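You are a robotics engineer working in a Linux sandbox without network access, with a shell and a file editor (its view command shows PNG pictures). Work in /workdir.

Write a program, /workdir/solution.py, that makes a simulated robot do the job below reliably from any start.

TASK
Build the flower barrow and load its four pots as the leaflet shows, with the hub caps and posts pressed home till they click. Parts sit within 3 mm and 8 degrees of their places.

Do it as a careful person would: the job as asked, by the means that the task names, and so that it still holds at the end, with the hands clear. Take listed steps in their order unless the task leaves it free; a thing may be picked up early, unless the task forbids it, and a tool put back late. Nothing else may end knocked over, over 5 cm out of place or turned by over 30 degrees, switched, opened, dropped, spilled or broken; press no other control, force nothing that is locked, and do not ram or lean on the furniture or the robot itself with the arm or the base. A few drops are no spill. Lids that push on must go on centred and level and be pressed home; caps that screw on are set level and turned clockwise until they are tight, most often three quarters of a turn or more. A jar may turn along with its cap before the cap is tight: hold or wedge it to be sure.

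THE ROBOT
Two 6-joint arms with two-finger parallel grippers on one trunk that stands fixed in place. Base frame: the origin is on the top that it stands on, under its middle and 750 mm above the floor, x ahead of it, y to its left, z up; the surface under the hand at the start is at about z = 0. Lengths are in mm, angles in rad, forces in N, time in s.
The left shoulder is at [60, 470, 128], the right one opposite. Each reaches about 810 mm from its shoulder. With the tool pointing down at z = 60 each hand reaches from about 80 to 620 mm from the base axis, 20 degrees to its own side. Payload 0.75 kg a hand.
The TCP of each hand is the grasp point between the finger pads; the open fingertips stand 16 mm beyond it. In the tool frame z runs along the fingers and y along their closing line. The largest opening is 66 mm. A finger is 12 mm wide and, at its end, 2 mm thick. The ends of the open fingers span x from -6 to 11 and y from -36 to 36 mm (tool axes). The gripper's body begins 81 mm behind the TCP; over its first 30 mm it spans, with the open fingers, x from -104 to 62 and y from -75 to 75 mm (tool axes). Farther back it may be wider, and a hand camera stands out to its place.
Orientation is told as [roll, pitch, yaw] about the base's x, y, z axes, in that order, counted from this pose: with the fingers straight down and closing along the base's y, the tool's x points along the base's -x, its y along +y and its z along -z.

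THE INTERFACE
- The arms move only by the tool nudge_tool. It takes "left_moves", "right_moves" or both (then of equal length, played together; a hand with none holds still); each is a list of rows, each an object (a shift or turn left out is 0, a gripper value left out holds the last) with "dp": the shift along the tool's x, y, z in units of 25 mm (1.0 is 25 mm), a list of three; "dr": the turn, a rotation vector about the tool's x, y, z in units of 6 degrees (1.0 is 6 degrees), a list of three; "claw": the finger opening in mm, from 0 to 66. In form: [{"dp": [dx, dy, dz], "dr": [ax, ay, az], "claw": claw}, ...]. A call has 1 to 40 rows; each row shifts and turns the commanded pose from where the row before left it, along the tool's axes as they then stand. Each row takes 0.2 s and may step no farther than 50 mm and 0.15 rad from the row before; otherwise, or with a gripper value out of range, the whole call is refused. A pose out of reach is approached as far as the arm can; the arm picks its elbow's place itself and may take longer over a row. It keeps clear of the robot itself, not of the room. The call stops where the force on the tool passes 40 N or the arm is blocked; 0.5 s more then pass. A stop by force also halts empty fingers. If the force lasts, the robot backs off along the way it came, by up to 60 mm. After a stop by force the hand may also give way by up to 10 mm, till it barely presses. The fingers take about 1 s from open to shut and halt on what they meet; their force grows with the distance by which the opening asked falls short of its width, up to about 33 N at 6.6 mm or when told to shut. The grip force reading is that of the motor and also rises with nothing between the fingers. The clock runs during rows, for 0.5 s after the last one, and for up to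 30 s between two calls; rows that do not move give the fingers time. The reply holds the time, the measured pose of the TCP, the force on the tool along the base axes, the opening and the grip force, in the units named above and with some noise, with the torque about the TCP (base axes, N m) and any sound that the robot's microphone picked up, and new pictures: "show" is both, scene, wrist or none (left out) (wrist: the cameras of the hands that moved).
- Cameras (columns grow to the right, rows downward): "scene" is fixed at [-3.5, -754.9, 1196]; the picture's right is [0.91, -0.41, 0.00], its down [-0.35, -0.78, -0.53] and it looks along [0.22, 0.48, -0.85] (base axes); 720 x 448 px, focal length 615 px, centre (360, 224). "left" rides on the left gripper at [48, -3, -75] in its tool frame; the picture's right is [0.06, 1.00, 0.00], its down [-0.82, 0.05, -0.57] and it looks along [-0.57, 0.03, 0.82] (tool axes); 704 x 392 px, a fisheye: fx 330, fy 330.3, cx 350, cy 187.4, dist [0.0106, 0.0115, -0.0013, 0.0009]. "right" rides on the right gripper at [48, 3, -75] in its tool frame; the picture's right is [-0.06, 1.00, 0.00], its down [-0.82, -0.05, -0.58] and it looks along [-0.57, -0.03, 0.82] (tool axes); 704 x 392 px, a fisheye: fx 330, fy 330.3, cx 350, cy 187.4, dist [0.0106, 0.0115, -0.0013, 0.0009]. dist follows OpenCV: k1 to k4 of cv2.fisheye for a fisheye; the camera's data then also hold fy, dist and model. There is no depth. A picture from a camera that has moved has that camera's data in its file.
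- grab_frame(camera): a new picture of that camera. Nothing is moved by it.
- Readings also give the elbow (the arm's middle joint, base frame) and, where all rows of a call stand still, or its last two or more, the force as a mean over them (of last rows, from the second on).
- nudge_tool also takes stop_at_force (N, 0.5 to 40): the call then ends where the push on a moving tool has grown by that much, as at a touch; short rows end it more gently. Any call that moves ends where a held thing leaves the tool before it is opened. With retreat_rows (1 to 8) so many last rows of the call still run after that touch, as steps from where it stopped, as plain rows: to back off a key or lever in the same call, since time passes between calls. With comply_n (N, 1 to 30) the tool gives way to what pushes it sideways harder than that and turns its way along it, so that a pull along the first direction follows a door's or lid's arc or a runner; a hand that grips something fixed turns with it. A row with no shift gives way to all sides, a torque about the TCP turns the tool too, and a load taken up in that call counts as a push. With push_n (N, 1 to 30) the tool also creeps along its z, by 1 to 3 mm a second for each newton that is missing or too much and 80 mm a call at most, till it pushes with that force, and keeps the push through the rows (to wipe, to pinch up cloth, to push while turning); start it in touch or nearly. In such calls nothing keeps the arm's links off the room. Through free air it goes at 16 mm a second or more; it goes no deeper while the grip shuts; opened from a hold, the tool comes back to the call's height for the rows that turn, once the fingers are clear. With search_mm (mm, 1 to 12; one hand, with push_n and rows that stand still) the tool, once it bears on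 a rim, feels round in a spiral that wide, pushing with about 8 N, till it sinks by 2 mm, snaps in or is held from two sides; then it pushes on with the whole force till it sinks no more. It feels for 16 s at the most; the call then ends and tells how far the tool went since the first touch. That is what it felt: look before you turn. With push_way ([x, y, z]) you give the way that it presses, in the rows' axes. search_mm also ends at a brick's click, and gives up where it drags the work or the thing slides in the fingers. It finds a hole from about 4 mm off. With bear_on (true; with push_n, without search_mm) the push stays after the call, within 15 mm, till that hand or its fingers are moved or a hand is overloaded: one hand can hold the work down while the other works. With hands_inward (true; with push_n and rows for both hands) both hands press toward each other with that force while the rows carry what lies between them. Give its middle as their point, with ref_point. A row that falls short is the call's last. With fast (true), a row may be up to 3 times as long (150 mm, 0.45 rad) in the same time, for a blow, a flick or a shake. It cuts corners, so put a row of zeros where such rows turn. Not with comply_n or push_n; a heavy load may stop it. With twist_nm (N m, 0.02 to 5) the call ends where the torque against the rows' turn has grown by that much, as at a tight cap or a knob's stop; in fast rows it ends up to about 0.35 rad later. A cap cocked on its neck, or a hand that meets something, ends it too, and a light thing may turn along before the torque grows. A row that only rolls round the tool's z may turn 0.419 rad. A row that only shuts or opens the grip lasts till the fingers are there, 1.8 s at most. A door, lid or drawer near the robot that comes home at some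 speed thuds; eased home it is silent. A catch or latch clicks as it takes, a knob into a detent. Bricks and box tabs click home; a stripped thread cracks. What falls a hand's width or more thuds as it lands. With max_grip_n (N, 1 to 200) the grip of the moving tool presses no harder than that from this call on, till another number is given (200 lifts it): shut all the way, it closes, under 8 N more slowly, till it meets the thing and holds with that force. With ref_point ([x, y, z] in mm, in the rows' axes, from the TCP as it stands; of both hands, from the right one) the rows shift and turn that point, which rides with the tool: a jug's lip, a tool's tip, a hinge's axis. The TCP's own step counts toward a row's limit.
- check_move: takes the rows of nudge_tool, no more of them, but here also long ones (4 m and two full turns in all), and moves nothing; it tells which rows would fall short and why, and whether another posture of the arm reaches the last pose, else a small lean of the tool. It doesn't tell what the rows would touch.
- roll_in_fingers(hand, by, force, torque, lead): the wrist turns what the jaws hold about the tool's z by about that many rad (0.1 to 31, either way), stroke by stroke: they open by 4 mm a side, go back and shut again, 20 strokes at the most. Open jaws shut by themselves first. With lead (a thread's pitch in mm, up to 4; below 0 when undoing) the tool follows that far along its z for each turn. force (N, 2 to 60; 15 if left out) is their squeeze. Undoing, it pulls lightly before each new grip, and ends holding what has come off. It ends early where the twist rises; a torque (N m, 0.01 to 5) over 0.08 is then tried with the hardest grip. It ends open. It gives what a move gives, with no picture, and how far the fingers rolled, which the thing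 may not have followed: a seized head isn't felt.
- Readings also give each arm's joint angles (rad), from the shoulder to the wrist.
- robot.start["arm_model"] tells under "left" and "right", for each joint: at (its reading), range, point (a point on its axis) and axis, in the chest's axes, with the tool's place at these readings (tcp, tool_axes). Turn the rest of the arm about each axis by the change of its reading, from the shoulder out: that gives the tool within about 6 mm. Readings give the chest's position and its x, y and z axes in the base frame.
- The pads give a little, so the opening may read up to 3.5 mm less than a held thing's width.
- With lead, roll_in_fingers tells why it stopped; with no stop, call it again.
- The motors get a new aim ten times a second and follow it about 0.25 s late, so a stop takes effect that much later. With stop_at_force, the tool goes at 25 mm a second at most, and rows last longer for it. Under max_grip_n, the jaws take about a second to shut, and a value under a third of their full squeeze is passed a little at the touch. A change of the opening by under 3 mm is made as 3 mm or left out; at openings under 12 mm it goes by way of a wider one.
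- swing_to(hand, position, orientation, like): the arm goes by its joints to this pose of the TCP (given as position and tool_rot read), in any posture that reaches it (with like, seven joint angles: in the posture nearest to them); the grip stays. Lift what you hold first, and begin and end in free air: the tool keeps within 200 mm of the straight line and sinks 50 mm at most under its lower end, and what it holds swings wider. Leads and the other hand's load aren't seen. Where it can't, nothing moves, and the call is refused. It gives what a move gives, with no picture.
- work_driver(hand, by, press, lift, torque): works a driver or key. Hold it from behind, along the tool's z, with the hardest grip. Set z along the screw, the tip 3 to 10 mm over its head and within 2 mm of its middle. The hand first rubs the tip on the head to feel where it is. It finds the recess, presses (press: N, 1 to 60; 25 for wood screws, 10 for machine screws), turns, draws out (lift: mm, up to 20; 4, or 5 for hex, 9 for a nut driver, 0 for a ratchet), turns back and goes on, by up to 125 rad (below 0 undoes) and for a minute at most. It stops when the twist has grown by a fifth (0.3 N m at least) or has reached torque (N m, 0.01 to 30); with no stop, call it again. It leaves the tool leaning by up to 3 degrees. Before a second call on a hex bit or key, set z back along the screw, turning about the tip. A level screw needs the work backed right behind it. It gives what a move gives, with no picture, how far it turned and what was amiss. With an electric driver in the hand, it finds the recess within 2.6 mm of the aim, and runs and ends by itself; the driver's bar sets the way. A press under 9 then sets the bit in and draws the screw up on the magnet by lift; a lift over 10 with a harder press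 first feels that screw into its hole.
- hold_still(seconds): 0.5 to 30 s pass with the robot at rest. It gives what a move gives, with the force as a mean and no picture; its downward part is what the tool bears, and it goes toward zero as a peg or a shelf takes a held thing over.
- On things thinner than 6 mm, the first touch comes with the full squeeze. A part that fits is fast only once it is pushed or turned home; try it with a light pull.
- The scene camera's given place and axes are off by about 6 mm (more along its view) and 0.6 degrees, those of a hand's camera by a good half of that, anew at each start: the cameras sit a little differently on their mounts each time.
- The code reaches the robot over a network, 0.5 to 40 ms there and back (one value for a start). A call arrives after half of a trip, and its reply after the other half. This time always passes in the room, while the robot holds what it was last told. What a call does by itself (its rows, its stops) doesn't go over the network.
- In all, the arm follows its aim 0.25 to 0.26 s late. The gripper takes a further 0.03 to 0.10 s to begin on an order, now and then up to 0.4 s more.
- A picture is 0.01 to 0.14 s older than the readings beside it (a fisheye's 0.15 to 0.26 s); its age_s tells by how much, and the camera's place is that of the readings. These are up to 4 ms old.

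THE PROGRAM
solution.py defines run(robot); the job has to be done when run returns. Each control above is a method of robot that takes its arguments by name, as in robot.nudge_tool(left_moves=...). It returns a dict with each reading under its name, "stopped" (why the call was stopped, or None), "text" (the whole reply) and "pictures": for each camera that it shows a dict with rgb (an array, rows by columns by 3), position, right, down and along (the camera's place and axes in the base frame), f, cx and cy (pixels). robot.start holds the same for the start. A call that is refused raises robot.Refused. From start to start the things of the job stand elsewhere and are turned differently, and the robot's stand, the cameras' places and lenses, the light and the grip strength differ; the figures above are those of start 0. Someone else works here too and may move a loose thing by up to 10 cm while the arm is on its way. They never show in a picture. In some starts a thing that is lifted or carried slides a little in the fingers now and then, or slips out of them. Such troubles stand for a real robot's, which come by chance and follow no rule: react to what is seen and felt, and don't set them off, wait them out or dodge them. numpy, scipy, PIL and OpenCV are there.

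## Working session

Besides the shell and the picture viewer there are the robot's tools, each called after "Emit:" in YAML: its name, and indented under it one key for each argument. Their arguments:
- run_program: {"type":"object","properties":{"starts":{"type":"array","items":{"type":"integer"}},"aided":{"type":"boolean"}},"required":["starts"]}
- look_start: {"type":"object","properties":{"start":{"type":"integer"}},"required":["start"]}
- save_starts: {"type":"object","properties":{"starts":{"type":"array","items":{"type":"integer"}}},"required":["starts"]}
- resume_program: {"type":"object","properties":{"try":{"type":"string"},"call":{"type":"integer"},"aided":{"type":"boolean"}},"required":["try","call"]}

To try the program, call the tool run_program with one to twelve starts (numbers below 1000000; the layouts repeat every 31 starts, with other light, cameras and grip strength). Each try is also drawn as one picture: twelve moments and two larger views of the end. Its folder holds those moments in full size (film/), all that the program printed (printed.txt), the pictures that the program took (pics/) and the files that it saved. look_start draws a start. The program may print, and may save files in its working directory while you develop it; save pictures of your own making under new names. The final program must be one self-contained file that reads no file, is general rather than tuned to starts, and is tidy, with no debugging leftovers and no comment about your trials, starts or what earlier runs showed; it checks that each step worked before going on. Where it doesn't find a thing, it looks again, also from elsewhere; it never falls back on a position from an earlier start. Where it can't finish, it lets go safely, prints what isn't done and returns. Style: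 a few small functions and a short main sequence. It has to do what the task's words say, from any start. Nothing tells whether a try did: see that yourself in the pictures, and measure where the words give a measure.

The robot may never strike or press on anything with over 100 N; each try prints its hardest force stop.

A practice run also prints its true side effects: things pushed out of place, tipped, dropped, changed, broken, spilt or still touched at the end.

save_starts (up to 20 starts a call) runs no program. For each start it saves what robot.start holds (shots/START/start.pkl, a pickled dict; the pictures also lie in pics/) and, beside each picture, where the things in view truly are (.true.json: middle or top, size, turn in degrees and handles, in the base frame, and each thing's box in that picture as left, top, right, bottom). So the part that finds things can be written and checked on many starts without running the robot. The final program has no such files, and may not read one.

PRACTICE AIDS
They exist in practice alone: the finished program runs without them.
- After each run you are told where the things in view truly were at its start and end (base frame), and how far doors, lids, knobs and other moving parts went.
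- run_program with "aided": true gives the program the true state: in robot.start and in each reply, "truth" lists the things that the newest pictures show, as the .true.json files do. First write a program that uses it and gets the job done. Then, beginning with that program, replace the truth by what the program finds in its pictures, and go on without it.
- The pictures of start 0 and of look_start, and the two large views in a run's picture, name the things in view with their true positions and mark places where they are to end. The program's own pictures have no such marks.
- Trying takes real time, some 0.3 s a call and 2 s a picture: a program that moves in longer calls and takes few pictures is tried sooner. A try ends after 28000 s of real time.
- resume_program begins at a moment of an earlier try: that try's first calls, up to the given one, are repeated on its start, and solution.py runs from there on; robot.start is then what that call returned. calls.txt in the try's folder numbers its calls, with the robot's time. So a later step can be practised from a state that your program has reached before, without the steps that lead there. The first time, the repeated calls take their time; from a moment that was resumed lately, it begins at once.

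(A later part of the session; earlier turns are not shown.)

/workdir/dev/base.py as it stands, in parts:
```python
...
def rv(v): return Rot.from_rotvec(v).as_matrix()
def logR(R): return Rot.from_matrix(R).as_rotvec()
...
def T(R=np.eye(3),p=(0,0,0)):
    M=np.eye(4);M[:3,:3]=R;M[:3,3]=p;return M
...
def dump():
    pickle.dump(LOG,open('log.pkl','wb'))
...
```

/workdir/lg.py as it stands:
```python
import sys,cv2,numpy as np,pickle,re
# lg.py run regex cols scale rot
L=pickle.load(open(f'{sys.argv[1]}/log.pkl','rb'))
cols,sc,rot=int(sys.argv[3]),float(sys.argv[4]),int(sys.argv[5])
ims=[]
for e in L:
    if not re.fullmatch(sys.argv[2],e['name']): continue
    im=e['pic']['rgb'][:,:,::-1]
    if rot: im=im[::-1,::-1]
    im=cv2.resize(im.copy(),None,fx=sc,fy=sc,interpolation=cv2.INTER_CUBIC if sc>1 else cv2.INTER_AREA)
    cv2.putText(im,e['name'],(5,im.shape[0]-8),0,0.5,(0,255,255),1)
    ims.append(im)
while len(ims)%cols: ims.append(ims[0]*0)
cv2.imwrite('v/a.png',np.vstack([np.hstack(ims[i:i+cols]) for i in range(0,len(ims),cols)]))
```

Emit:
run_program:
  starts: [14]
  aided: true

```text
start 14: the program ran to its end; ended at 168 s after 139 calls; force stops 0; side effects: none; picture: runs/006_start14/film.png
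truly, at the start (base frame, mm): barrow body middle [295.0, -1.0, 27.0], turned -90.0 degrees; pink wheel middle [413.0, 319.0, 37.0], turned -109.0 degrees; picket rail middle [256.0, 332.0, 28.0], turned -109.0 degrees; pink wheel middle [385.0, 238.0, 37.0], turned -109.0 degrees; picket rail middle [298.0, 317.0, 28.0], turned -109.0 degrees; white flower pot middle [383.0, -104.0, 25.0], turned -121.0 degrees; blue flower pot middle [51.0, -299.0, 25.0], turned -51.0 degrees; yellow flower pot middle [165.0, -66.0, 25.0], turned -149.0 degrees; purple flower pot middle [242.0, -372.0, 25.0], turned -18.0 degrees; striped awning middle [398.0, -277.0, 12.0], turned -97.0 degrees; shop sign middle [333.0, 250.0, 28.0], turned -109.0 degrees; hub cap middle [252.0, -178.0, 8.0], turned -108.0 degrees; awning post middle [368.0, 350.0, 74.0], turned -109.0 degrees; hub cap middle [194.0, -186.0, 8.0], turned -14.0 degrees; awning post middle [350.0, 299.0, 74.0], turned -109.0 degrees; drilled block middle [327.0, 307.0, 10.0], turned -109.0 degrees
truly, at the end (base frame, mm): barrow body middle [295.0, -1.0, 27.0], turned -90.0 degrees; pink wheel middle [413.0, 319.0, 37.0], turned -109.0 degrees; picket rail middle [256.0, 332.0, 28.0], turned -109.0 degrees; pink wheel middle [385.0, 238.0, 37.0], turned -109.0 degrees; picket rail middle [298.0, 317.0, 28.0], turned -109.0 degrees; white flower pot middle [383.0, -104.0, 25.0], turned -121.0 degrees; yellow flower pot middle [165.0, -66.0, 25.0], turned -149.0 degrees; purple flower pot middle [242.0, -372.0, 25.0], turned -18.0 degrees; striped awning middle [398.0, -277.0, 12.0], turned -97.0 degrees; shop sign middle [333.0, 250.0, 28.0], turned -109.0 degrees; hub cap middle [252.0, -178.0, 8.0], turned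 -108.0 degrees; awning post middle [368.0, 350.0, 74.0], turned -109.0 degrees; hub cap middle [194.0, -186.0, 8.0], turned -14.0 degrees; awning post middle [350.0, 299.0, 74.0], turned -109.0 degrees; flower barrow leaflet middle [555.0, -52.0, 133.0], turned -91.0 degrees; drilled block middle [327.0, 307.0, 10.0], turned -109.0 degrees
0] [  2.6   0.1 -12. ] [-1.1  0.4 -0.2] | [  2.    0.6 -11. ] [-1.1  0.4 -0.2] | [  2.    0.7 -10.7] [-1.   0.4 -0.2] | [  1.8   0.6 -10.3] [-1.   0.4 -0.2] | [ 1.9  0.5 -9.5] [-0.9  0.3 -0.1]
25 [-100, 0, 0] [ 4.7  2.3 -7.3] [-1.2 -0.1 -0.2] | [ 4.   1.9 -7.2] [-1.2 -0.1 -0.2] | [ 3.9  1.8 -7.2] [-1.2 -0.1 -0.2] | [ 3.9  1.7 -7.1] [-1.2 -0.1 -0.2] | [ 3.7  1.5 -7. ] [-1.1 -0.1 -0.1]
25 [100, 0, 0] [-1.4 -1.1  2.8] [ 0.3 -0.7 -0.2] | [-0.7 -0.8  3.1] [ 0.3 -0.7 -0.2] | [-0.6 -0.7  3.2] [ 0.4 -0.7 -0.2] | [-0.5 -0.7  3.2] [ 0.4 -0.7 -0.2] | [-0.3 -0.5  3.4] [ 0.4 -0.7 -0.2]
25 [0, -100, 0] [ 1.7  4.1 -4.3] [-0.7  0.3 -0.1] | [ 1.8  3.6 -4.1] [-0.7  0.3 -0.1] | [ 1.7  3.5 -4.2] [-0.7  0.3 -0.1] | [ 1.7  3.4 -4.2] [-0.7  0.3 -0.1] | [ 1.5  3.  -4.2] [-0.6  0.3 -0.2]
25 [0, 100, 0] [ 0.1 -2.4  4.9] [ 0.4 -0.5 -0.2] | [ 0.5 -1.5  5.2] [ 0.5 -0.5 -0.2] | [ 0.5 -1.4  5.3] [ 0.5 -0.5 -0.2] | [ 0.5 -1.3  5.4] [ 0.5 -0.5 -0.2] | [ 0.6 -1.   5.6] [ 0.5 -0.5 -0.1]
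8 [0, 0, -100] [1.  0.8 8.1] [ 0.8 -0.7 -0.2] | [0.9 0.7 7.5] [ 0.7 -0.7 -0.2] | [0.9 0.7 7.2] [ 0.7 -0.7 -0.2] | [0.8 0.6 7. ] [ 0.7 -0.6 -0.2] | [0.7 0.2 6.4] [ 0.6 -0.6 -0.2]
8 [0, 0, 100] [ 0.4  0.5 -9.7] [-1.1  0.4 -0.2] | [ 0.4  0.6 -9.1] [-1.1  0.4 -0.2] | [ 0.4  0.7 -8.8] [-1.   0.3 -0.2] | [ 0.5  0.8 -8.6] [-1.   0.3 -0.2] | [ 0.4  0.9 -7.8] [-0.9  0.2 -0.2]
8 [-100, 0, 0] [ 2.5  1.9 -7.1] [-1.2 -0.1 -0.2] | [ 1.8  2.3 -7.4] [-1.1 -0.1 -0.2] | [ 1.7  2.2 -7.4] [-1.1 -0.1 -0.1] | [ 1.6  2.1 -7.3] [-1.1 -0.1 -0.1] | [ 1.5  1.8 -7.2] [-1.1 -0.1 -0.1]
8 [100, 0, 0] [-1.4 -1.5  3.3] [ 0.3 -0.7 -0.2] | [-1.3 -1.3  3.5] [ 0.4 -0.7 -0.2] | [-1.2 -1.3  3.6] [ 0.4 -0.7 -0.2] | [-1.1 -1.2  3.6] [ 0.4 -0.7 -0.2] | [-0.9 -1.   3.8] [ 0.4 -0.7 -0.2]
8 [0, -100, 0] [-0.5  2.8 -4.2] [-0.7  0.3 -0.1] | [-0.5  2.4 -4.3] [-0.7  0.3 -0.1] | [-0.5  2.3 -4.3] [-0.7  0.3 -0.1] | [-0.5  2.3 -4.4] [-0.7  0.3 -0.1] | [-0.6  2.  -4.4] [-0.7  0.3 -0.2]
8 [0, 100, 0] [-0.8 -2.7  3.6] [ 0.5 -0.5 -0.2] | [-0.8 -2.4  3.8] [ 0.5 -0.5 -0.2] | [-0.8 -2.3  3.9] [ 0.5 -0.5 -0.2] | [-0.7 -2.2  4. ] [ 0.5 -0.5 -0.2] | [-0.5 -1.9  4. ] [ 0.5 -0.5 -0.1]
0 1 [1.5 0.4 5.2] [1.7 0.5 5.1] [2.4 0.3 4. ] [3.3 0.3 3.6]
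0 -1 [3.4 0.4 3.5] [3.4 0.5 3.2] [3.  0.5 2.9] [ 2.1 -0.3  1. ]
1 1 [1.2 0.2 0.9] [0.8 0.6 1. ] [0.8 0.8 1.2] [1.5 3.1 3.2]
1 -1 [1.4 3.2 3. ] [1.4 3.1 2.8] [1.6 2.8 2.2] [ 0.8  0.8 -1.2]
2 1 [ 0.3  0.1 -2.3] [ 0.4  0.1 -2.2] [ 0.4 -0.4 -1.8] [ 0.1 -0.7 -1. ]
2 -1 [ 0.2 -0.6 -0.8] [ 0.2 -0.5 -0.7] [ 0.5  0.3 -0.8] [ 0.5  0.3 -1. ]
```

```bash
cd /workdir; cat runs/006*/printed.txt
```

```text
25 [0, 0, -100] [ 1.8 -1.6  5.5] [ 0.3 -0.4 -0.2] | [ 1.8 -1.3  4.6] [ 0.3 -0.4 -0.2] | [ 1.8 -1.4  4.5] [ 0.3 -0.4 -0.2] | [ 1.8 -1.4  4.3] [ 0.3 -0.4 -0.2] | [ 1.5 -1.7  4. ] [ 0.3 -0.3 -0.2]
25 [0, 0, 100] [  2.6   0.1 -12. ] [-1.1  0.4 -0.2] | [  2.    0.6 -11. ] [-1.1  0.4 -0.2] | [  2.    0.7 -10.7] [-1.   0.4 -0.2] | [  1.8   0.6 -10.3] [-1.   0.4 -0.2] | [ 1.9  0.5 -9.5] [-0.9  0.3 -0.1]
25 [-100, 0, 0] [ 4.7  2.3 -7.3] [-1.2 -0.1 -0.2] | [ 4.   1.9 -7.2] [-1.2 -0.1 -0.2] | [ 3.9  1.8 -7.2] [-1.2 -0.1 -0.2] | [ 3.9  1.7 -7.1] [-1.2 -0.1 -0.2] | [ 3.7  1.5 -7. ] [-1.1 -0.1 -0.1]
25 [100, 0, 0] [-1.4 -1.1  2.8] [ 0.3 -0.7 -0.2] | [-0.7 -0.8  3.1] [ 0.3 -0.7 -0.2] | [-0.6 -0.7  3.2] [ 0.4 -0.7 -0.2] | [-0.5 -0.7  3.2] [ 0.4 -0.7 -0.2] | [-0.3 -0.5  3.4] [ 0.4 -0.7 -0.2]
25 [0, -100, 0] [ 1.7  4.1 -4.3] [-0.7  0.3 -0.1] | [ 1.8  3.6 -4.1] [-0.7  0.3 -0.1] | [ 1.7  3.5 -4.2] [-0.7  0.3 -0.1] | [ 1.7  3.4 -4.2] [-0.7  0.3 -0.1] | [ 1.5  3.  -4.2] [-0.6  0.3 -0.2]
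25 [0, 100, 0] [ 0.1 -2.4  4.9] [ 0.4 -0.5 -0.2] | [ 0.5 -1.5  5.2] [ 0.5 -0.5 -0.2] | [ 0.5 -1.4  5.3] [ 0.5 -0.5 -0.2] | [ 0.5 -1.3  5.4] [ 0.5 -0.5 -0.2] | [ 0.6 -1.   5.6] [ 0.5 -0.5 -0.1]
8 [0, 0, -100] [1.  0.8 8.1] [ 0.8 -0.7 -0.2] | [0.9 0.7 7.5] [ 0.7 -0.7 -0.2] | [0.9 0.7 7.2] [ 0.7 -0.7 -0.2] | [0.8 0.6 7. ] [ 0.7 -0.6 -0.2] | [0.7 0.2 6.4] [ 0.6 -0.6 -0.2]
8 [0, 0, 100] [ 0.4  0.5 -9.7] [-1.1  0.4 -0.2] | [ 0.4  0.6 -9.1] [-1.1  0.4 -0.2] | [ 0.4  0.7 -8.8] [-1.   0.3 -0.2] | [ 0.5  0.8 -8.6] [-1.   0.3 -0.2] | [ 0.4  0.9 -7.8] [-0.9  0.2 -0.2]
8 [-100, 0, 0] [ 2.5  1.9 -7.1] [-1.2 -0.1 -0.2] | [ 1.8  2.3 -7.4] [-1.1 -0.1 -0.2] | [ 1.7  2.2 -7.4] [-1.1 -0.1 -0.1] | [ 1.6  2.1 -7.3] [-1.1 -0.1 -0.1] | [ 1.5  1.8 -7.2] [-1.1 -0.1 -0.1]
8 [100, 0, 0] [-1.4 -1.5  3.3] [ 0.3 -0.7 -0.2] | [-1.3 -1.3  3.5] [ 0.4 -0.7 -0.2] | [-1.2 -1.3  3.6] [ 0.4 -0.7 -0.2] | [-1.1 -1.2  3.6] [ 0.4 -0.7 -0.2] | [-0.9 -1.   3.8] [ 0.4 -0.7 -0.2]
8 [0, -100, 0] [-0.5  2.8 -4.2] [-0.7  0.3 -0.1] | [-0.5  2.4 -4.3] [-0.7  0.3 -0.1] | [-0.5  2.3 -4.3] [-0.7  0.3 -0.1] | [-0.5  2.3 -4.4] [-0.7  0.3 -0.1] | [-0.6  2.  -4.4] [-0.7  0.3 -0.2]
8 [0, 100, 0] [-0.8 -2.7  3.6] [ 0.5 -0.5 -0.2] | [-0.8 -2.4  3.8] [ 0.5 -0.5 -0.2] | [-0.8 -2.3  3.9] [ 0.5 -0.5 -0.2] | [-0.7 -2.2  4. ] [ 0.5 -0.5 -0.2] | [-0.5 -1.9  4. ] [ 0.5 -0.5 -0.1]
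0 1 [1.5 0.4 5.2] [1.7 0.5 5.1] [2.4 0.3 4. ] [3.3 0.3 3.6]
0 -1 [3.4 0.4 3.5] [3.4 0.5 3.2] [3.  0.5 2.9] [ 2.1 -0.3  1. ]
1 1 [1.2 0.2 0.9] [0.8 0.6 1. ] [0.8 0.8 1.2] [1.5 3.1 3.2]
1 -1 [1.4 3.2 3. ] [1.4 3.1 2.8] [1.6 2.8 2.2] [ 0.8  0.8 -1.2]
2 1 [ 0.3  0.1 -2.3] [ 0.4  0.1 -2.2] [ 0.4 -0.4 -1.8] [ 0.1 -0.7 -1. ]
2 -1 [ 0.2 -0.6 -0.8] [ 0.2 -0.5 -0.7] [ 0.5  0.3 -0.8] [ 0.5  0.3 -1. ]
```

```bash
cd /workdir; cat > dev/vis.py <<'E'
from base import *
def unit(v): return v/np.linalg.norm(v,axis=-1,keepdims=True)
def inv(M): return T(M[:3,:3].T,-M[:3,:3].T@M[:3,3])
def app(M,P): return np.asarray(P,float)@M[:3,:3].T+M[:3,3]
def twist(x): return T(rv(x[3:6]),x[:3])
def untwist(M): return np.r_[M[:3,3],logR(M[:3,:3])]
def across(axis):
    u=unit(np.cross(axis,[1,0,0] if abs(axis[0])<.9 else [0,1,0])); return u,np.cross(axis,u)
ANY,GREEN,PINK,BLUE,DARK=1,2,3,4,5
class Shape:
    def __init__(s,step=3.):
        s.step=step; s.solids=[]; s.P=np.zeros((0,3)); s.t=np.zeros((0,3)); s.tubes=[]
    def add(s,P,t):
        s.P=np.vstack([s.P,P]); s.t=np.vstack([s.t,np.broadcast_to(t,P.shape)])
    def line(s,a,b,step=None):
        a,b=np.array(a,float),np.array(b,float); n=max(1,int(np.linalg.norm(b-a)/(step or s.step)+.37))
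        s.add(a+np.outer((np.arange(n)+.5)/n,b-a),unit(b-a))
    def ring(s,c,axis,r):
        u,v=across(np.array(axis,float)); n=max(14,int(6.28*r/s.step)); a=np.arange(n)[:,None]*2*np.pi/n
        s.add(c+r*(u*np.cos(a)+v*np.sin(a)),v*np.cos(a)-u*np.sin(a))
    def solid(s,pts,colour):
        from scipy.spatial import ConvexHull
        E=np.unique(ConvexHull(pts).equations.round(4),axis=0)
        s.solids.append((E,colour))
    def prism(s,face,shift,colour=ANY,edges=True):
        face=np.array(face,float); far=face+shift
        s.solid(np.vstack([face,far]),colour)
        if edges:
            for i in range(len(face)):
                s.line(face[i-1],face[i]); s.line(far[i-1],far[i]); s.line(face[i],far[i])
    def box(s,lo,hi,colour=ANY,edges=True):
        s.prism([lo,(hi[0],lo[1],lo[2]),(hi[0],hi[1],lo[2]),(lo[0],hi[1],lo[2])],(0,0,hi[2]-lo[2]),colour,edges)
    def tube(s,a,b,ra,rb=None,colour=ANY,rings=(1,1),sides=True):
        a,b=np.array(a,float),np.array(b,float); rb=ra if rb is None else rb; ax=unit(b-a); u,v=across(ax)
        n=32 if ra>12 else 12; k=np.arange(n)[:,None]*2*np.pi/n; c=u*np.cos(k)+v*np.sin(k)
        s.solid(np.vstack([a+ra*c,b+rb*c]),colour)
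        if rings[0]: s.ring(a,ax,ra)
        if rings[1]: s.ring(b,ax,rb)
        if sides: s.tubes.append((a,b,ra,rb))
    def outline(s,eye):
        P,t=[s.P],[s.t]
        for a,b,ra,rb in s.tubes:
            L=np.linalg.norm(b-a); ax=(b-a)/L; h=(eye-a)@ax; w=eye-a-h*ax; d=np.linalg.norm(w)+1e-9; w=w/d
            c=np.clip((ra+(rb-ra)*h/L)/d,-1,1); n=max(2,int(L/s.step+.37)); f=((np.arange(n)+.5)/n)[:,None]
            for sg in (1,-1):
                o=c*w+sg*np.sqrt(1-c*c)*np.cross(ax,w); A,B=a+ra*o,b+rb*o
                P.append(A+f*(B-A)); t.append(np.tile(unit(B-A),(n,1)))
        return np.vstack(P),np.vstack(t)
    def cast(s,eye,D,grow=0.):
        "distance along each ray to the first solid, and its colour"
        best=np.full(len(D),np.inf); col=np.zeros(len(D),int)
        for E,colour in s.solids:
            den=D@E[:,:3].T; den[np.abs(den)<1e-9]=1e-9
            t=(grow-E[:,3]-E[:,:3]@eye)/den
            a=np.where(den<0,t,0).max(1); b=np.where(den>0,t,np.inf).min(1)
            hit=(a<b)&(a<best); best[hit]=a[hit]; col[hit]=colour
        return best,col
def sig(x): return 1/(1+np.exp(-np.clip(x,-30,30)))
class View:
    def __init__(s,pic):
        s.rgb=pic['rgb'].astype(np.float32); s.h,s.w=s.rgb.shape[:2]
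        R=np.column_stack([pic['right'],pic['down'],pic['along']])
        s.pose=T(Rot.from_matrix(R).as_matrix(),pic['position'])
        s.f=np.array([pic['f'],pic.get('fy',pic['f'])]); s.c=np.array([pic['cx'],pic['cy']]); s.k=pic.get('dist')
        sm=np.log(cv2.GaussianBlur(s.rgb,(0,0),.7)+6); a=sm[...,0]-sm[...,1]; b=sm[...,2]-sm[...,1]; s.a,s.b=a,b
        s.cls={GREEN:sig((-a-.12)/.05)*sig((.05-b)/.05),PINK:sig((a-.45)/.07)*sig((b+.12)/.06),BLUE:sig((b-a-.12)/.06)*sig((b-.05)/.04),DARK:sig((4.3-sm.max(2))/.1)}
        s.blockers=[]
    def bend(s,th): return th*(1+sum(k*th**(2*i+2) for i,k in enumerate(s.k)))
    def project(s,P):
        r=np.hypot(P[...,0],P[...,1])+1e-9
        k=1/np.maximum(P[...,2],1) if s.k is None else s.bend(np.arctan2(r,P[...,2]))/r
        return P[...,:2]*k[...,None]*s.f+s.c
    def rays(s,uv):
        x=(np.asarray(uv,float)-s.c)/s.f
        if s.k is None: return unit(np.concatenate([x,np.ones_like(x[...,:1])],-1))
        r=np.linalg.norm(x,axis=-1,keepdims=True)+1e-9; th=r.copy()
        for _ in range(5): th=th*r/s.bend(th)
        return np.concatenate([x/r*np.sin(th),np.cos(th)],-1)
    def at(s,img,uv):
        return cv2.remap(img,uv[...,0].astype(np.float32),uv[...,1].astype(np.float32),cv2.INTER_LINEAR,borderMode=cv2.BORDER_REPLICATE)
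def visible(view,shape,M,others=()):
    Mi=inv(M); eye=Mi[:3,3]; P,t=shape.outline(eye); C=app(M,P); uv=view.project(C)
    idx=np.flatnonzero((C[:,2]>15)&(uv[:,0]>3)&(uv[:,0]<view.w-4)&(uv[:,1]>3)&(uv[:,1]<view.h-4)&((view.k is None)|(np.linalg.norm(uv-view.c,axis=1)<335)))
    d=np.linalg.norm(C[idx],axis=1); ok=shape.cast(eye,unit(P[idx]-eye),-.25)[0]>d-.5
    for sh,N,grow in list(view.blockers)+list(others):
        Ni=inv(N); ok&=sh.cast(Ni[:3,3],unit(C[idx])@Ni[:3,:3].T,grow)[0]>d
    idx=idx[ok]; uv=uv[idx]
    tan=view.project(app(M,P[idx]+.5*t[idx]))-uv
    good=np.linalg.norm(tan,axis=1)*np.linalg.norm(C[idx],axis=1)/view.f[0]>.12
    idx,uv,tan=idx[good],uv[good],unit(tan[good])
    return idx,P[idx],uv,tan
def match(view,shape,M,reach,others=()):
    idx,P,uv,tan=visible(view,shape,M,others)
    if len(P)<1: return idx,P,uv,uv,np.zeros(0)
    nor=tan[:,::-1]*[1,-1]; Mi=inv(M)
    side=[shape.cast(Mi[:3,3],view.rays(uv+k*nor)@Mi[:3,:3].T)[1] for k in (-2,2)]
    o=np.arange(-reach-3,reach+4.); line=uv[:,None]+o[None,:,None]*nor[:,None]
    prof=sum(view.at(view.rgb,line+k*tan[:,None]) for k in (-1.2,0,1.2))/3
    dI=prof[:,2:]-prof[:,:-2]; g=np.linalg.norm(dI,axis=2)
    gc=g[:,2:-2]; peak=(gc>=g[:,1:-3])&(gc>g[:,3:-1])
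    lum=(prof[:,2:-4]+prof[:,4:-2]).mean(2)/2
    score=np.tanh(gc/(lum+25)/.3)*peak*(gc>5)
    for c in set(side[0])|set(side[1]):
        if c<=ANY: continue
        pr=view.at(view.cls[c],line); lo,hi=pr[:,:-6],pr[:,6:]
        for mine,other,pm,po in ((side[0],side[1],lo,hi),(side[1],side[0],hi,lo)):
            m=mine==c; score[m]*=pm[m]; m=m&(other==0); score[m]*=1-.85*po[m]
    near=score*np.exp(-.5*(o[3:-3]/(.6*reach+.5))**2)
    k=near.argmax(1); r=np.arange(len(k)); a,b,c=g[r,k+1],g[r,k+2],g[r,k+3]
    off=o[k+3]+np.clip(.5*(a-c)/np.minimum(a-2*b+c,-1e-3),-.6,.6)
    return idx,P,uv+off[:,None]*nor,nor,np.where(score[r,k]>.08,score[r,k],0)
def fit(view,shape,M,reaches=(12,8,5,3,2),sigma=None,M0=None,others=()):
    M0=M if M0 is None else M0
    W=np.diag(1/np.array(sigma if sigma is not None else [100]*3+[1]*3))
    for reach in reaches:
        idx,P,uv,nor,w=match(view,shape,M,reach,others)
        if len(P)<5: return M,0,0
        res=lambda N:((view.project(app(N,P))-uv)*nor).sum(1)
        for it in range(4):
            r=res(M); eps=np.array([.05]*3+[5e-4]*3)
            J=np.column_stack([(res(M@twist(e*np.eye(6)[i]))-r)/e for i,e in enumerate(eps)])
            sc=max(.5,reach/(2+it*1.5)); ww=w/(1+(r/sc)**2)**(1.5)/(1.5*sc)**2
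            H=J.T@(J*ww[:,None])+W@W
            M=M@twist(-np.linalg.solve(H,J.T@(ww*r)+W@W@untwist(inv(M0)@M)))
    r=res(M); good=(np.abs(r)<1)&(w>0)
    return M,good.mean(),good.sum()
def draw(view,items,sc=2,rot=True,found=False):
    im=cv2.resize(view.rgb[:,:,::-1].astype(np.uint8),None,fx=sc,fy=sc,interpolation=cv2.INTER_CUBIC)
    for sh,M in items:
        idx,P,uv,tan=visible(view,sh,M)
        for u in uv: cv2.circle(im,tuple(((u+.5)*sc-.5).round().astype(int)),1 if sc>1.5 else 0,(255,0,255) ,-1)
        if found:
            _,_,uv,_,w=match(view,sh,M,3)
            for u in uv[w>0]: cv2.circle(im,tuple(((u+.5)*sc-.5).round().astype(int)),0,(0,255,255),-1)
    return im[::-1,::-1].copy() if rot else im
def sheet(ims,cols,f='v/a.png'):
    ims=list(ims);h=max(i.shape[0] for i in ims);w=max(i.shape[1] for i in ims)
    ims=[cv2.copyMakeBorder(i,0,h-i.shape[0],0,w-i.shape[1],0) for i in ims]
    while len(ims)%cols: ims.append(ims[0]*0)
    cv2.imwrite('/workdir/'+f,np.vstack([np.hstack(ims[i:i+cols]) for i in range(0,len(ims),cols)]))
def load(run): 
    import glob
    return {e['name']:e for e in pickle.load(open(glob.glob(f'/workdir/runs/{run}*/log.pkl')[0],'rb'))}
def fit_dims(make,dims,free,views,poses,iters=(3,2,2,2),fixpose=False,verbose=True,pw=None):
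    dims=dict(dims); poses=list(poses)
    for reach in iters:
        sh=make(**dims); shs=[make(**{**dims,k:dims[k]+1e-2}) for k in free]
        nf=len(free); H=np.zeros((nf+6*len(views),)*2); b=np.zeros(len(H)); tot=[]
        for i,(v,M) in enumerate(zip(views,poses)):
            idx,P,uv,nor,w=match(v,sh,M,reach)
            res=lambda N,P=P:((v.project(app(N,P))-uv)*nor).sum(1)
            r=res(M); eye=inv(M)[:3,3]; n0=len(sh.outline(eye)[0])
            J=np.zeros((len(r),len(H)))
            for j,s2 in enumerate(shs):
                P2=s2.outline(eye)[0]
                if len(P2)==n0: J[:,j]=(res(M,P2[idx])-r)/1e-2
            for j,e in enumerate([.05]*3+[5e-4]*3): J[:,nf+6*i+j]=(res(M@twist(e*np.eye(6)[j]))-r)/e
            ww=w/(1+(r/max(.6,reach/3))**2)**1.5; H+=J.T@(J*ww[:,None]); b+=J.T@(ww*r); tot.append(np.mean((abs(r)<1)&(w>0)))
        H+=np.diag([.3]*nf+([1e9]*6 if fixpose else (pw or [.01]*3+[10]*3))*len(views)); x=-np.linalg.solve(H,b)
        for j,k in enumerate(free): dims[k]+=x[j]
        poses=[M@twist(x[nf+6*i:nf+6*i+6]) for i,M in enumerate(poses)]
    if verbose: print({k:round(float(v),2) for k,v in dims.items()},np.round(tot,2))
    return dims,poses
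E
cat > dev/t1.py <<'E'
from vis import *
L=load('005')
e=L['body4'];v=View(e['pic'])
# back-project hand-picked points (rotated picture coords) on z=54
def bp(v,pts,z):
    uv=np.array([v.w-1,v.h-1])-np.array(pts,float); D=v.rays(uv)@v.pose[:3,:3].T; o=v.pose[:3,3]
    return o+D*((z-o[2])/D[:,2])[:,None]
v=View(L['body2']['pic'])
print(bp(v,[(142,354),(511,324),(153,295),(486,266),(213,345),(428,329),(414,225),(197,295),(273,291),(355,284),(436,275),(412,275),(460,275)],54).round(1))
print(v.pose, L['body2']['pic']['right'])
print(inv(T(L['body2']['R'],L['body2']['p']))@v.pose)
print(inv(T(L['blk2']['R'],L['blk2']['p']))@View(L['blk2']['pic']).pose)
E
cd dev; python3 t1.py; cd ..; python3 lg.py runs/006_start14 'fing_right_(66|35|8|0)' 2 1 1
```

```text
[[ 253.4  139.7   54. ]
 [ 264.3 -100.7   54. ]
 [ 293.7  131.3   54. ]
 [ 303.9  -87.8   54. ]
 [ 263.5   86.2   54. ]
 [ 268.9  -45.2   54. ]
 [ 334.4  -42.9   54. ]
 [ 294.8   97.3   54. ]
 [ 297.4   46.6   54. ]
 [ 299.8   -3.2   54. ]
 [ 301.5  -53.4   54. ]
 [ 302.8  -38.3   54. ]
 [ 300.   -69.1   54. ]]
[[ 5.90028609e-02  9.38944070e-01  3.38973002e-01  2.79300000e+02]
 [ 9.98136192e-01 -5.01899149e-02 -3.47147646e-02  2.30000000e+00]
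 [-1.55821962e-02  3.40389492e-01 -9.40155407e-01  2.52700000e+02]
 [ 0.00000000e+00  0.00000000e+00  0.00000000e+00  1.00000000e+00]] [ 0.059   0.9981 -0.0156]
[[-5.71707200e-02 -8.17203220e-01 -5.73507111e-01  4.77424266e+01]
 [ 9.98364218e-01 -4.64337471e-02 -3.33585985e-02  2.89517628e+00]
 [ 6.30669930e-04 -5.74476113e-01  8.18521104e-01 -7.58433165e+01]
 [ 0.00000000e+00  0.00000000e+00  0.00000000e+00  1.00000000e+00]]
[[ 5.99885224e-02 -8.17107910e-01 -5.73355073e-01  4.72508107e+01]
 [ 9.98199067e-01  4.90991775e-02  3.44658339e-02 -2.27068166e+00]
 [-1.10429500e-05 -5.74390054e-01  8.18581741e-01 -7.44282533e+01]
 [ 0.00000000e+00  0.00000000e+00  0.00000000e+00  1.00000000e+00]]
```

View /workdir/v/a.png

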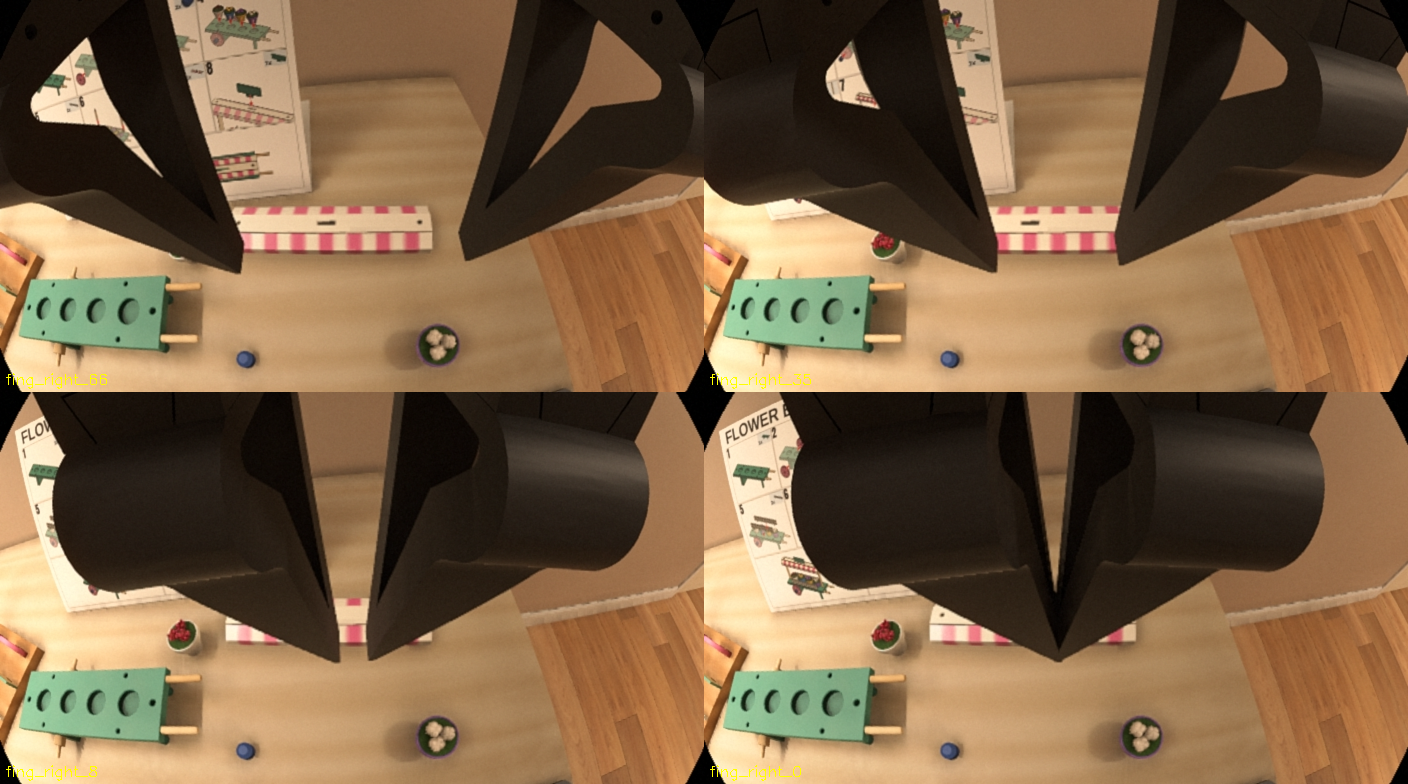

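```bash
cd /workdir/dev; cat > t2.py <<'E'
from vis import *
L=load('005')
D0=dict(L=120,W=40,H=54,th=12,px=110,rx=66,ry=33,rr=15.5,p1=25,p2=75,hr=3.3,hp=3.4,ax=-66,az=30,bw=7,by=40,cy=52,cr=8,ay=72,ar=3,lx=100,ly=26,lr=5,hy=26,hz=48,hl=162,hrr=4,rd=6)
def body(L,W,H,th,px,rx,ry,rr,p1,p2,hr,hp,ax,az,bw,by,cy,cr,ay,ar,lx,ly,lr,hy,hz,hl,hrr,rd):
    s=Shape(3)
    s.box((-L,-W,H-th),(L,W,H),GREEN)
    s.box((ax-bw,-by,0),(ax+bw,by,H-th),GREEN)
    for k in (1,-1):
        s.ring((k*px,0,H-.8),(0,0,1),hp) if 0 else s.ring((k*px,0,H-.2),(0,0,1),hp)
        for j in (1,-1): s.ring((k*rx,j*ry,H-.2),(0,0,1),hr)
        for p in (p1,p2): s.ring((k*p,0,H-.2),(0,0,1),rr)
        s.tube((ax,k*by,az),(ax,k*cy,az),cr,rings=(0,1)); s.tube((ax,k*cy,az),(ax,k*ay,az),ar,rings=(0,1))
        s.tube((lx,k*ly,0),(lx,k*ly,H-th),lr,colour=GREEN,rings=(1,0))
        s.tube((L,k*hy,hz),(hl,k*hy,hz),hrr,rings=(0,1))
    return s
def fingers_blocker(v,e): pass
if __name__=='__main__':
  M0=T(Rz(rad(-90)),(295,20,0))
  views=[];poses=[]
  sh=body(**D0)
  for n in ['body%d'%i for i in (0,1,2,3,4,6,7,8,9)]:
    v=View(L[n]['pic']);M=inv(v.pose)@M0
    for c in (GREEN,): pass
    M,q,k=fit(v,sh,M,(30,20,14,10,6,4,3));print(n,q,k,(untwist(v.pose@M@inv(M0))*[1,1,1,57,57,57]).round(1))
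    views.append(v);poses.append(M)
  d,poses=fit_dims(body,D0,[k for k in D0 if k not in('W','H','rd')],views,poses,(6,5,4,3,3,2,2,2))
  sheet([draw(v,[(body(**d),M)],1) for v,M in list(zip(views,poses))[1:]],2)
  pickle.dump((d,poses),open('body.pkl','wb'))
E
time python3 t2.py
```

```text
body0 0.5728862973760933 393 [  8.8 -11.7  -6.6  -0.2  -2.2   2.8]
body1 0.7900677200902935 350 [  8.4 -18.9  -6.7  -1.1  -2.1   2.9]
body2 0.6086956521739131 336 [  6.7 -11.6  -8.6  -0.2  -2.1   2.6]
body3 0.5450733752620545 260 [  1.9 -19.6 -12.4  -0.5  -2.7   3.6]
body4 0.5018939393939394 265 [  4.7 -15.5  -8.7  -0.2  -2.1   3.2]
body6 0.3088235294117647 210 [ 12.9 -21.6  -8.4  -1.2  -3.3   3.8]
body7 0.37649063032367974 221 [  2.3 -13.6  -2.1  -1.6  -0.    4.1]
body8 0.46382978723404256 327 [ 16.9 -10.5 -18.5  -1.5  -4.4   3.2]
body9 0.610648918469218 367 [ -8.6 -26.5 -18.4  -1.5  -2.6   4. ]
{'L': 119.92, 'W': 40.0, 'H': 54.0, 'th': 11.62, 'px': 107.91, 'rx': 64.82, 'ry': 31.88, 'rr': 15.16, 'p1': 24.71, 'p2': 74.61, 'hr': 2.85, 'hp': 3.75, 'ax': -63.7, 'az': 28.28, 'bw': 7.95, 'by': 40.03, 'cy': 51.84, 'cr': 8.51, 'ay': 69.45, 'ar': 2.99, 'lx': 97.25, 'ly': 27.44, 'lr': 6.27, 'hy': 27.74, 'hz': 48.56, 'hl': 161.64, 'hrr': 3.79, 'rd': 6.0} [0.64 0.88 0.73 0.74 0.68 0.37 0.36 0.53 0.74]
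real	0m3.974s
user	0m6.413s
sys	0m0.155s
```

View /workdir/v/a.png

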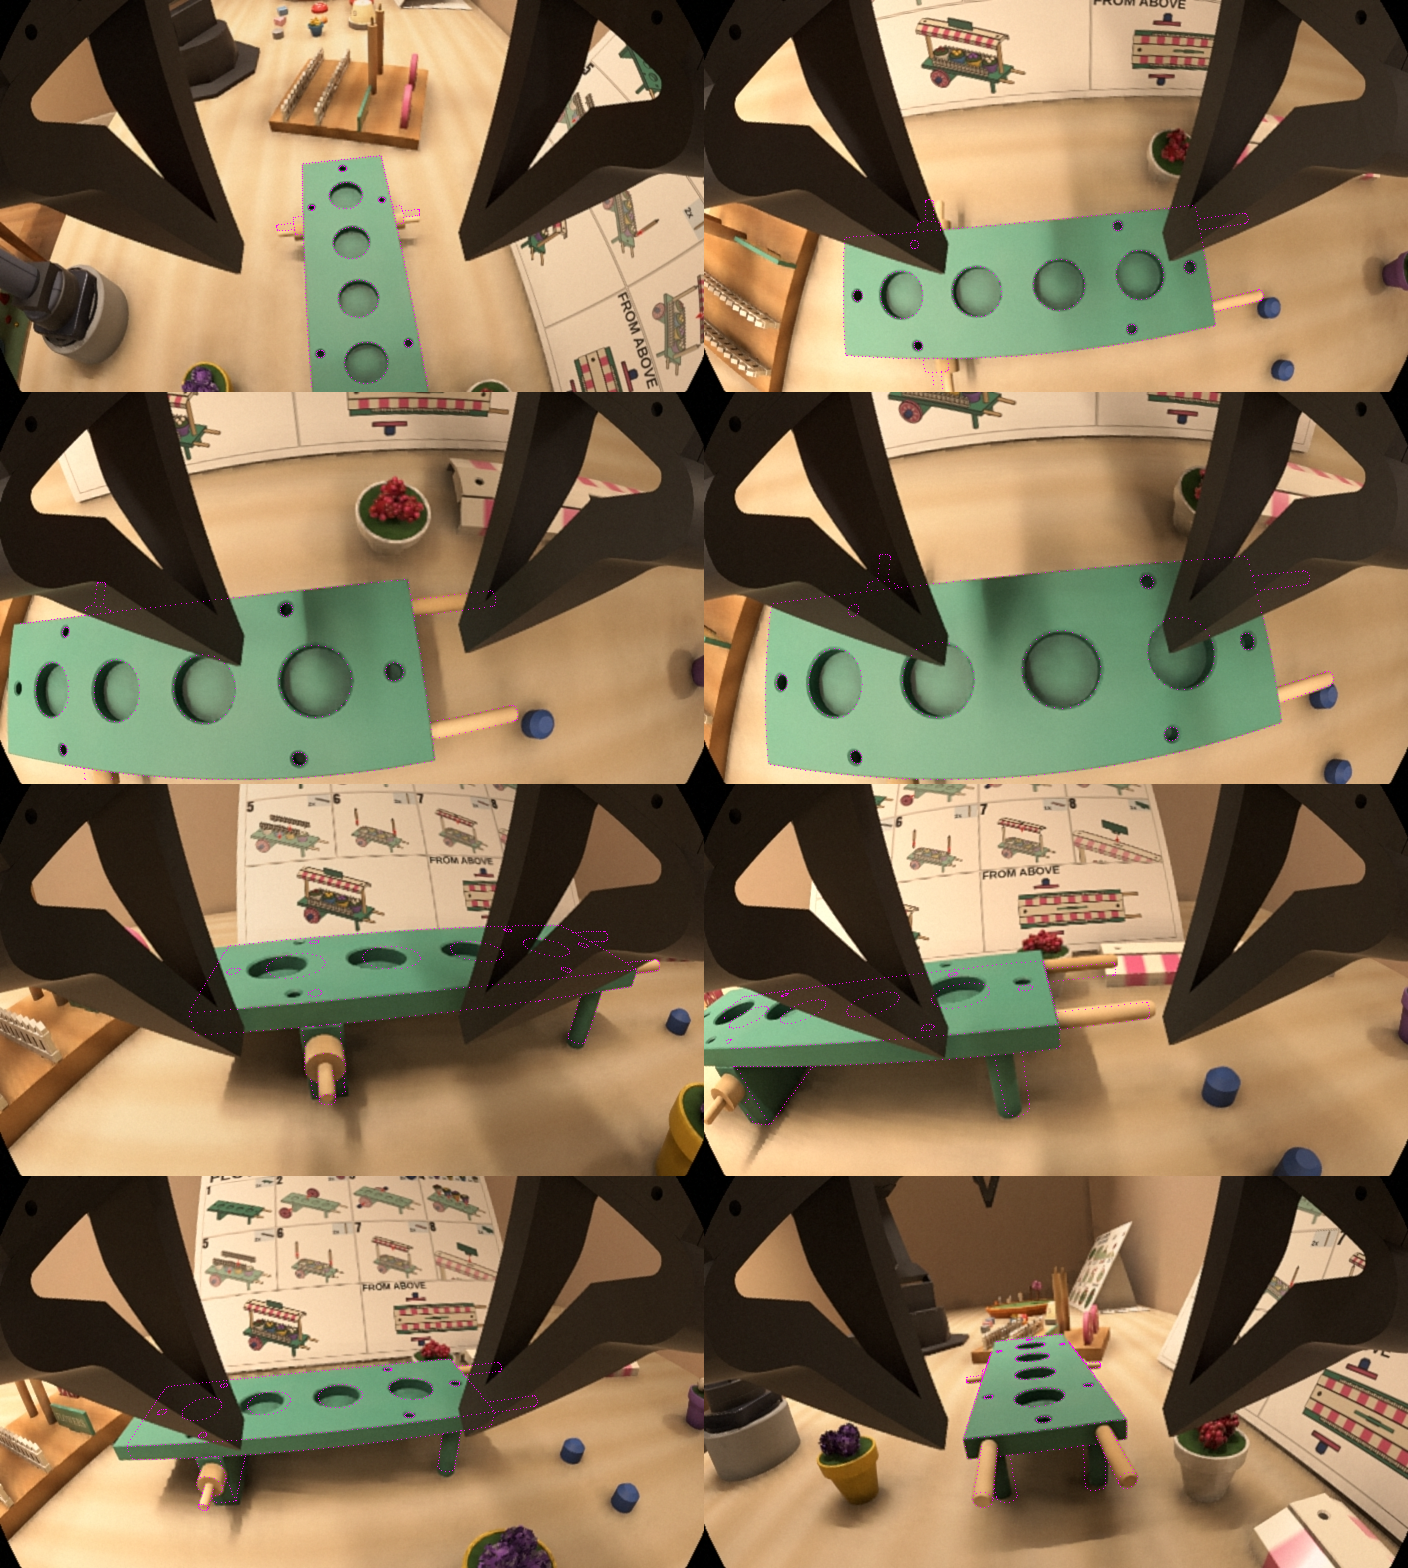

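```bash
cd /workdir/dev; cat >> vis.py <<'E'
def fit_any(build,par,free,iters=(4,3,2,2),pri=None,verbose=True):
    "build(par)->list of (view,shape,M)"
    par=dict(par);p0=dict(par)
    for reach in iters:
        items=build(par); ms=[match(v,s,M,reach) for v,s,M in items]
        def res(items2):
            out=[]
            for (v,s,M),(idx,P,uv,nor,w),(_,s0,M0) in zip(items2,ms,items):
                P2=s.outline(inv(M)[:3,3])[0]
                P2=P2[idx] if len(P2)==len(s0.outline(inv(M0)[:3,3])[0]) else P
                out.append(((v.project(app(M,P2))-uv)*nor).sum(1))
            return np.concatenate(out)
        r=res(items); w=np.concatenate([m[4] for m in ms])
        J=np.column_stack([(res(build({**par,k:par[k]+1e-2}))-r)/1e-2 for k in free])
        ww=w/(1+(r/max(.6,reach/3))**2)**1.5
        pw=np.array([(pri or {}).get(k,0) for k in free])
        x=-np.linalg.solve(J.T@(J*ww[:,None])+np.diag(.05+pw),J.T@(ww*r)+pw*np.array([par[k]-p0[k] for k in free]))
        for k,d in zip(free,x): par[k]+=d
    if verbose: print({k:round(float(par[k]),2) for k in free},'good %.2f rms %.2f'%(np.mean((abs(r)<1)&(w>0)),np.sqrt((ww*r*r).sum()/ww.sum())))
    return par
def mount(h):
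    s=1 if h=='right' else -1
    return T(Rz(s*rad(3.35))@np.array([[0,-np.cos(rad(35.06)),-np.sin(rad(35.06))],[1,0,0],[0,-np.sin(rad(35.06)),np.cos(rad(35.06))]]),(48,3*s,-75))
E
cat > t3.py <<'E'
from vis import *
L=load('006')
print(mount('right').round(4))
for h in ('left','right'):
  Ms=[inv(T(e['R'],e['p']))@View(e['pic']).pose for e in L.values() if e['h']==h]
  print(h,np.mean([untwist(inv(mount(h))@M) for M in Ms],0).round(4),np.std([untwist(inv(mount(h))@M) for M in Ms],0).round(4))
  print([e['w'] for n,e in L.items() if n.startswith('fing_'+h)])
  Ms=[]
  for s in range(34):
    d=pickle.load(open(f'../shots/{s}/start.pkl','rb'))
    Ms.append(inv(T(rot(d[h+'_tool_rot']),d[h+'_position']))@View(d['pictures'][h]).pose)
  print(np.mean([M[:3,3] for M in Ms],0),np.std([M[:3,3] for M in Ms],0),np.mean([untwist(inv(mount(h))@M) for M in Ms],0).round(4),np.std([untwist(inv(mount(h))@M) for M in Ms],0).round(4))
# triangulate corners
v=View(L['fing_right_66']['pic']);M=mount('right')
def tri(ps,ws,sg):
    A=np.zeros((3,3));b=np.zeros(3)
    for p,w in zip(ps,ws):
        d=M[:3,:3]@v.rays(np.array([703,391.])-p);o=M[:3,3]-[0,sg*w/2,0];Q=np.eye(3)-np.outer(d,d);A+=Q;b+=Q@o
    return np.linalg.solve(A,b).round(1)
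print('B',tri([(241,273),(292,272),(339,270)],[66,35,8],1),tri([(466,260),(417,265),(370,268)],[66,35,8],-1))
print('A',tri([(243,243),(294,241)],[66,35],1),tri([(459,232),(411,235)],[66,35],-1))
print('knee',tri([(95,190),(189,182),(284,177)],[66,35,8],1))
print('win',tri([(106,126),(177,108)],[66,35],1),tri([(590,108),(517,101)],[66,35],-1))
print('cyl',tri([(54,115),(89,115)],[8,0],1))
E
python3 t3.py
```

```text
[[-5.840e-02 -8.172e-01 -5.735e-01  4.800e+01]
 [ 9.983e-01 -4.780e-02 -3.360e-02  3.000e+00]
 [ 0.000e+00 -5.744e-01  8.186e-01 -7.500e+01]
 [ 0.000e+00  0.000e+00  0.000e+00  1.000e+00]]
left [ 1.012e-01  5.771e-01  6.182e-01 -1.000e-04  1.700e-03 -2.100e-03] [0.0949 0.0703 0.0791 0.0003 0.0007 0.0004]
[65.9, 50.0, 35.1, 20.0, 8.1, 0.0]
[ 47.85571056  -2.86343805 -74.8372795 ] [0.71795368 0.63154904 0.21110025] [ 0.1279  0.031   0.2205 -0.0008  0.0009 -0.001 ] [0.6268 0.6581 0.3645 0.001  0.001  0.0012]
right [-1.3000e-01  1.1345e+00 -6.2200e-02  5.0000e-04  7.0000e-04 -2.0000e-04] [0.1056 0.1674 0.154  0.0006 0.0005 0.0006]
[65.9, 50.0, 35.1, 20.0, 8.1, 0.0]
[ 47.73168754   2.86091644 -75.68105804] [0.70660445 0.66892144 0.52618416] [-0.1232  0.6171 -0.3989 -0.0007 -0.0008  0.0014] [0.6657 0.5666 0.6779 0.0012 0.001  0.0011]
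B [ 9.9  0.8 12.1] [ 9.9 -0.2 11.7]
A [ 1.8 -0.1  8.4] [ 0.2  0.1 11.3]
knee [ 22.3   5.6 -44.8]
win [  7.1  11.5 -45.1] [ 10.9  -6.8 -47.2]
cyl [ 31.4  20.6 -64.2]
```

```bash
cd /workdir/dev; cat > t4.py <<'E'
from vis import *
L=load('006')
def fingers(w,p):
    s=Shape(2)
    for k in (1,-1):
        f=lambda x,y,z:(x,k*(w/2+y),z)
        A,B,B1=f(p['xa'],p['ya'],p['za']),f(p['xb'],p['yb'],p['zb']),f(p['xb'],p['yb1'],p['zb'])
        A2,B2,C2=f(p['xa2'],p['ya2'],-40),f(p['xb2'],p['yb2'],-40),f(p['xc2'],p['yc2'],-40)
        s.solid(np.array([A,B,B1,A2,B2,C2,f(p['xa2'],p['yc2'],-40),f(p['xa'],p['yb1'],p['za'])]),DARK)
        s.line(A,B,1);s.line(A,A2);s.line(B,B2);s.line(B1,C2)
    return s
p=dict(xa=0.5,ya=0,za=11.5,xb=9.9,yb=0,yb1=1,zb=12,xa2=-8,ya2=2,xb2=18,yb2=2,xc2=18,yc2=22)
for h in ('left','right'):
    for i in range(6): p[h+str(i)]=0
views=[(h,View(L['fing_%s_%d'%(h,w)]['pic']),L['fing_%s_%d'%(h,w)]['w']) for h in ('right','left') for w in (66,50,35,20,8)]
def he(p,h): return inv(twist(np.array([p[h+str(i)]*(1 if i<3 else .01) for i in range(6)]))@mount(h))
def build(p,hs=('left','right')): return [(v,fingers(w,p),he(p,h)) for h,v,w in views if h in hs]
geo=['xa','ya','za','xb','yb','yb1','zb','xa2','ya2','xb2','yb2','xc2','yc2']
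p=fit_any(lambda p:build(p,('right',)),p,geo,(25,20,15,10,8,5,3))
p=fit_any(lambda p:build(p,('left',)),p,['left0','left1','left2'],(20,15,10,8,5,3))
p=fit_any(build,p,geo+[h+str(i) for h in ('left','right') for i in range(6)],(4,3,3,2,2),pri={h+str(i):(.1 if i<3 else 3) for h in ('left','right') for i in range(6)})
sheet([draw(v,[(s,M)],1) for v,s,M in [build(p)[i] for i in (0,2,4,5)]],2)
pickle.dump(p,open('fing.pkl','wb'))
sh=fingers(65.9,p)
for h in ('left','right'):
    X=[]
    for s in range(34):
        d=pickle.load(open(f'../shots/{s}/start.pkl','rb'));v=View(d['pictures'][h])
        M,q,n=fit(v,sh,inv(mount(h)),(25,18,12,8,5,3,2),sigma=[5,5,5,.01,.01,.01]);X.append(np.r_[untwist(inv(M)@inv(mount(h)))*[1,1,1,57,57,57],q])
    print(h,np.median(X,0).round(2),np.mean(X,0).round(2),np.std(X,0).round(2),np.min(X,0)[-1])
E
time python3 t4.py
```

```text
{'xa': 0.13, 'ya': 1.18, 'za': 12.16, 'xb': 12.13, 'yb': -0.63, 'yb1': -5.62, 'zb': 8.07, 'xa2': -20.42, 'ya2': 5.85, 'xb2': 11.51, 'yb2': 3.02, 'xc2': 20.06, 'yc2': 25.67} good 0.16 rms 0.79
{'left0': 0.46, 'left1': 0.93, 'left2': -4.75} good 0.16 rms 0.78
{'xa': 0.66, 'ya': -0.03, 'za': 11.88, 'xb': 10.16, 'yb': -2.48, 'yb1': 0.04, 'zb': 12.86, 'xa2': -17.85, 'ya2': 5.03, 'xb2': 11.21, 'yb2': 3.56, 'xc2': 20.43, 'yc2': 24.14, 'left0': 0.46, 'left1': 0.78, 'left2': -4.61, 'left3': 0.09, 'left4': 0.07, 'left5': -0.62, 'right0': 0.0, 'right1': -0.46, 'right2': -0.12, 'right3': 0.35, 'right4': -0.08, 'right5': 0.49} good 0.53 rms 0.30
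left [ 2.17  0.86 -4.63 -0.22 -0.18 -0.2   0.62] [ 2.01  0.82 -5.24 -0.2  -0.1  -0.24  0.61] [2.94 1.43 3.53 0.18 0.21 0.17 0.04] 0.41397849462365593
right [ 1.91 -0.33 -5.21  0.06 -0.16  0.13  0.61] [ 1.82 -0.14 -4.98  0.04 -0.12  0.14  0.61] [2.88 2.15 3.9  0.2  0.18 0.21 0.04] 0.3837837837837838
real	0m3.923s
user	0m3.887s
sys	0m0.221s
```

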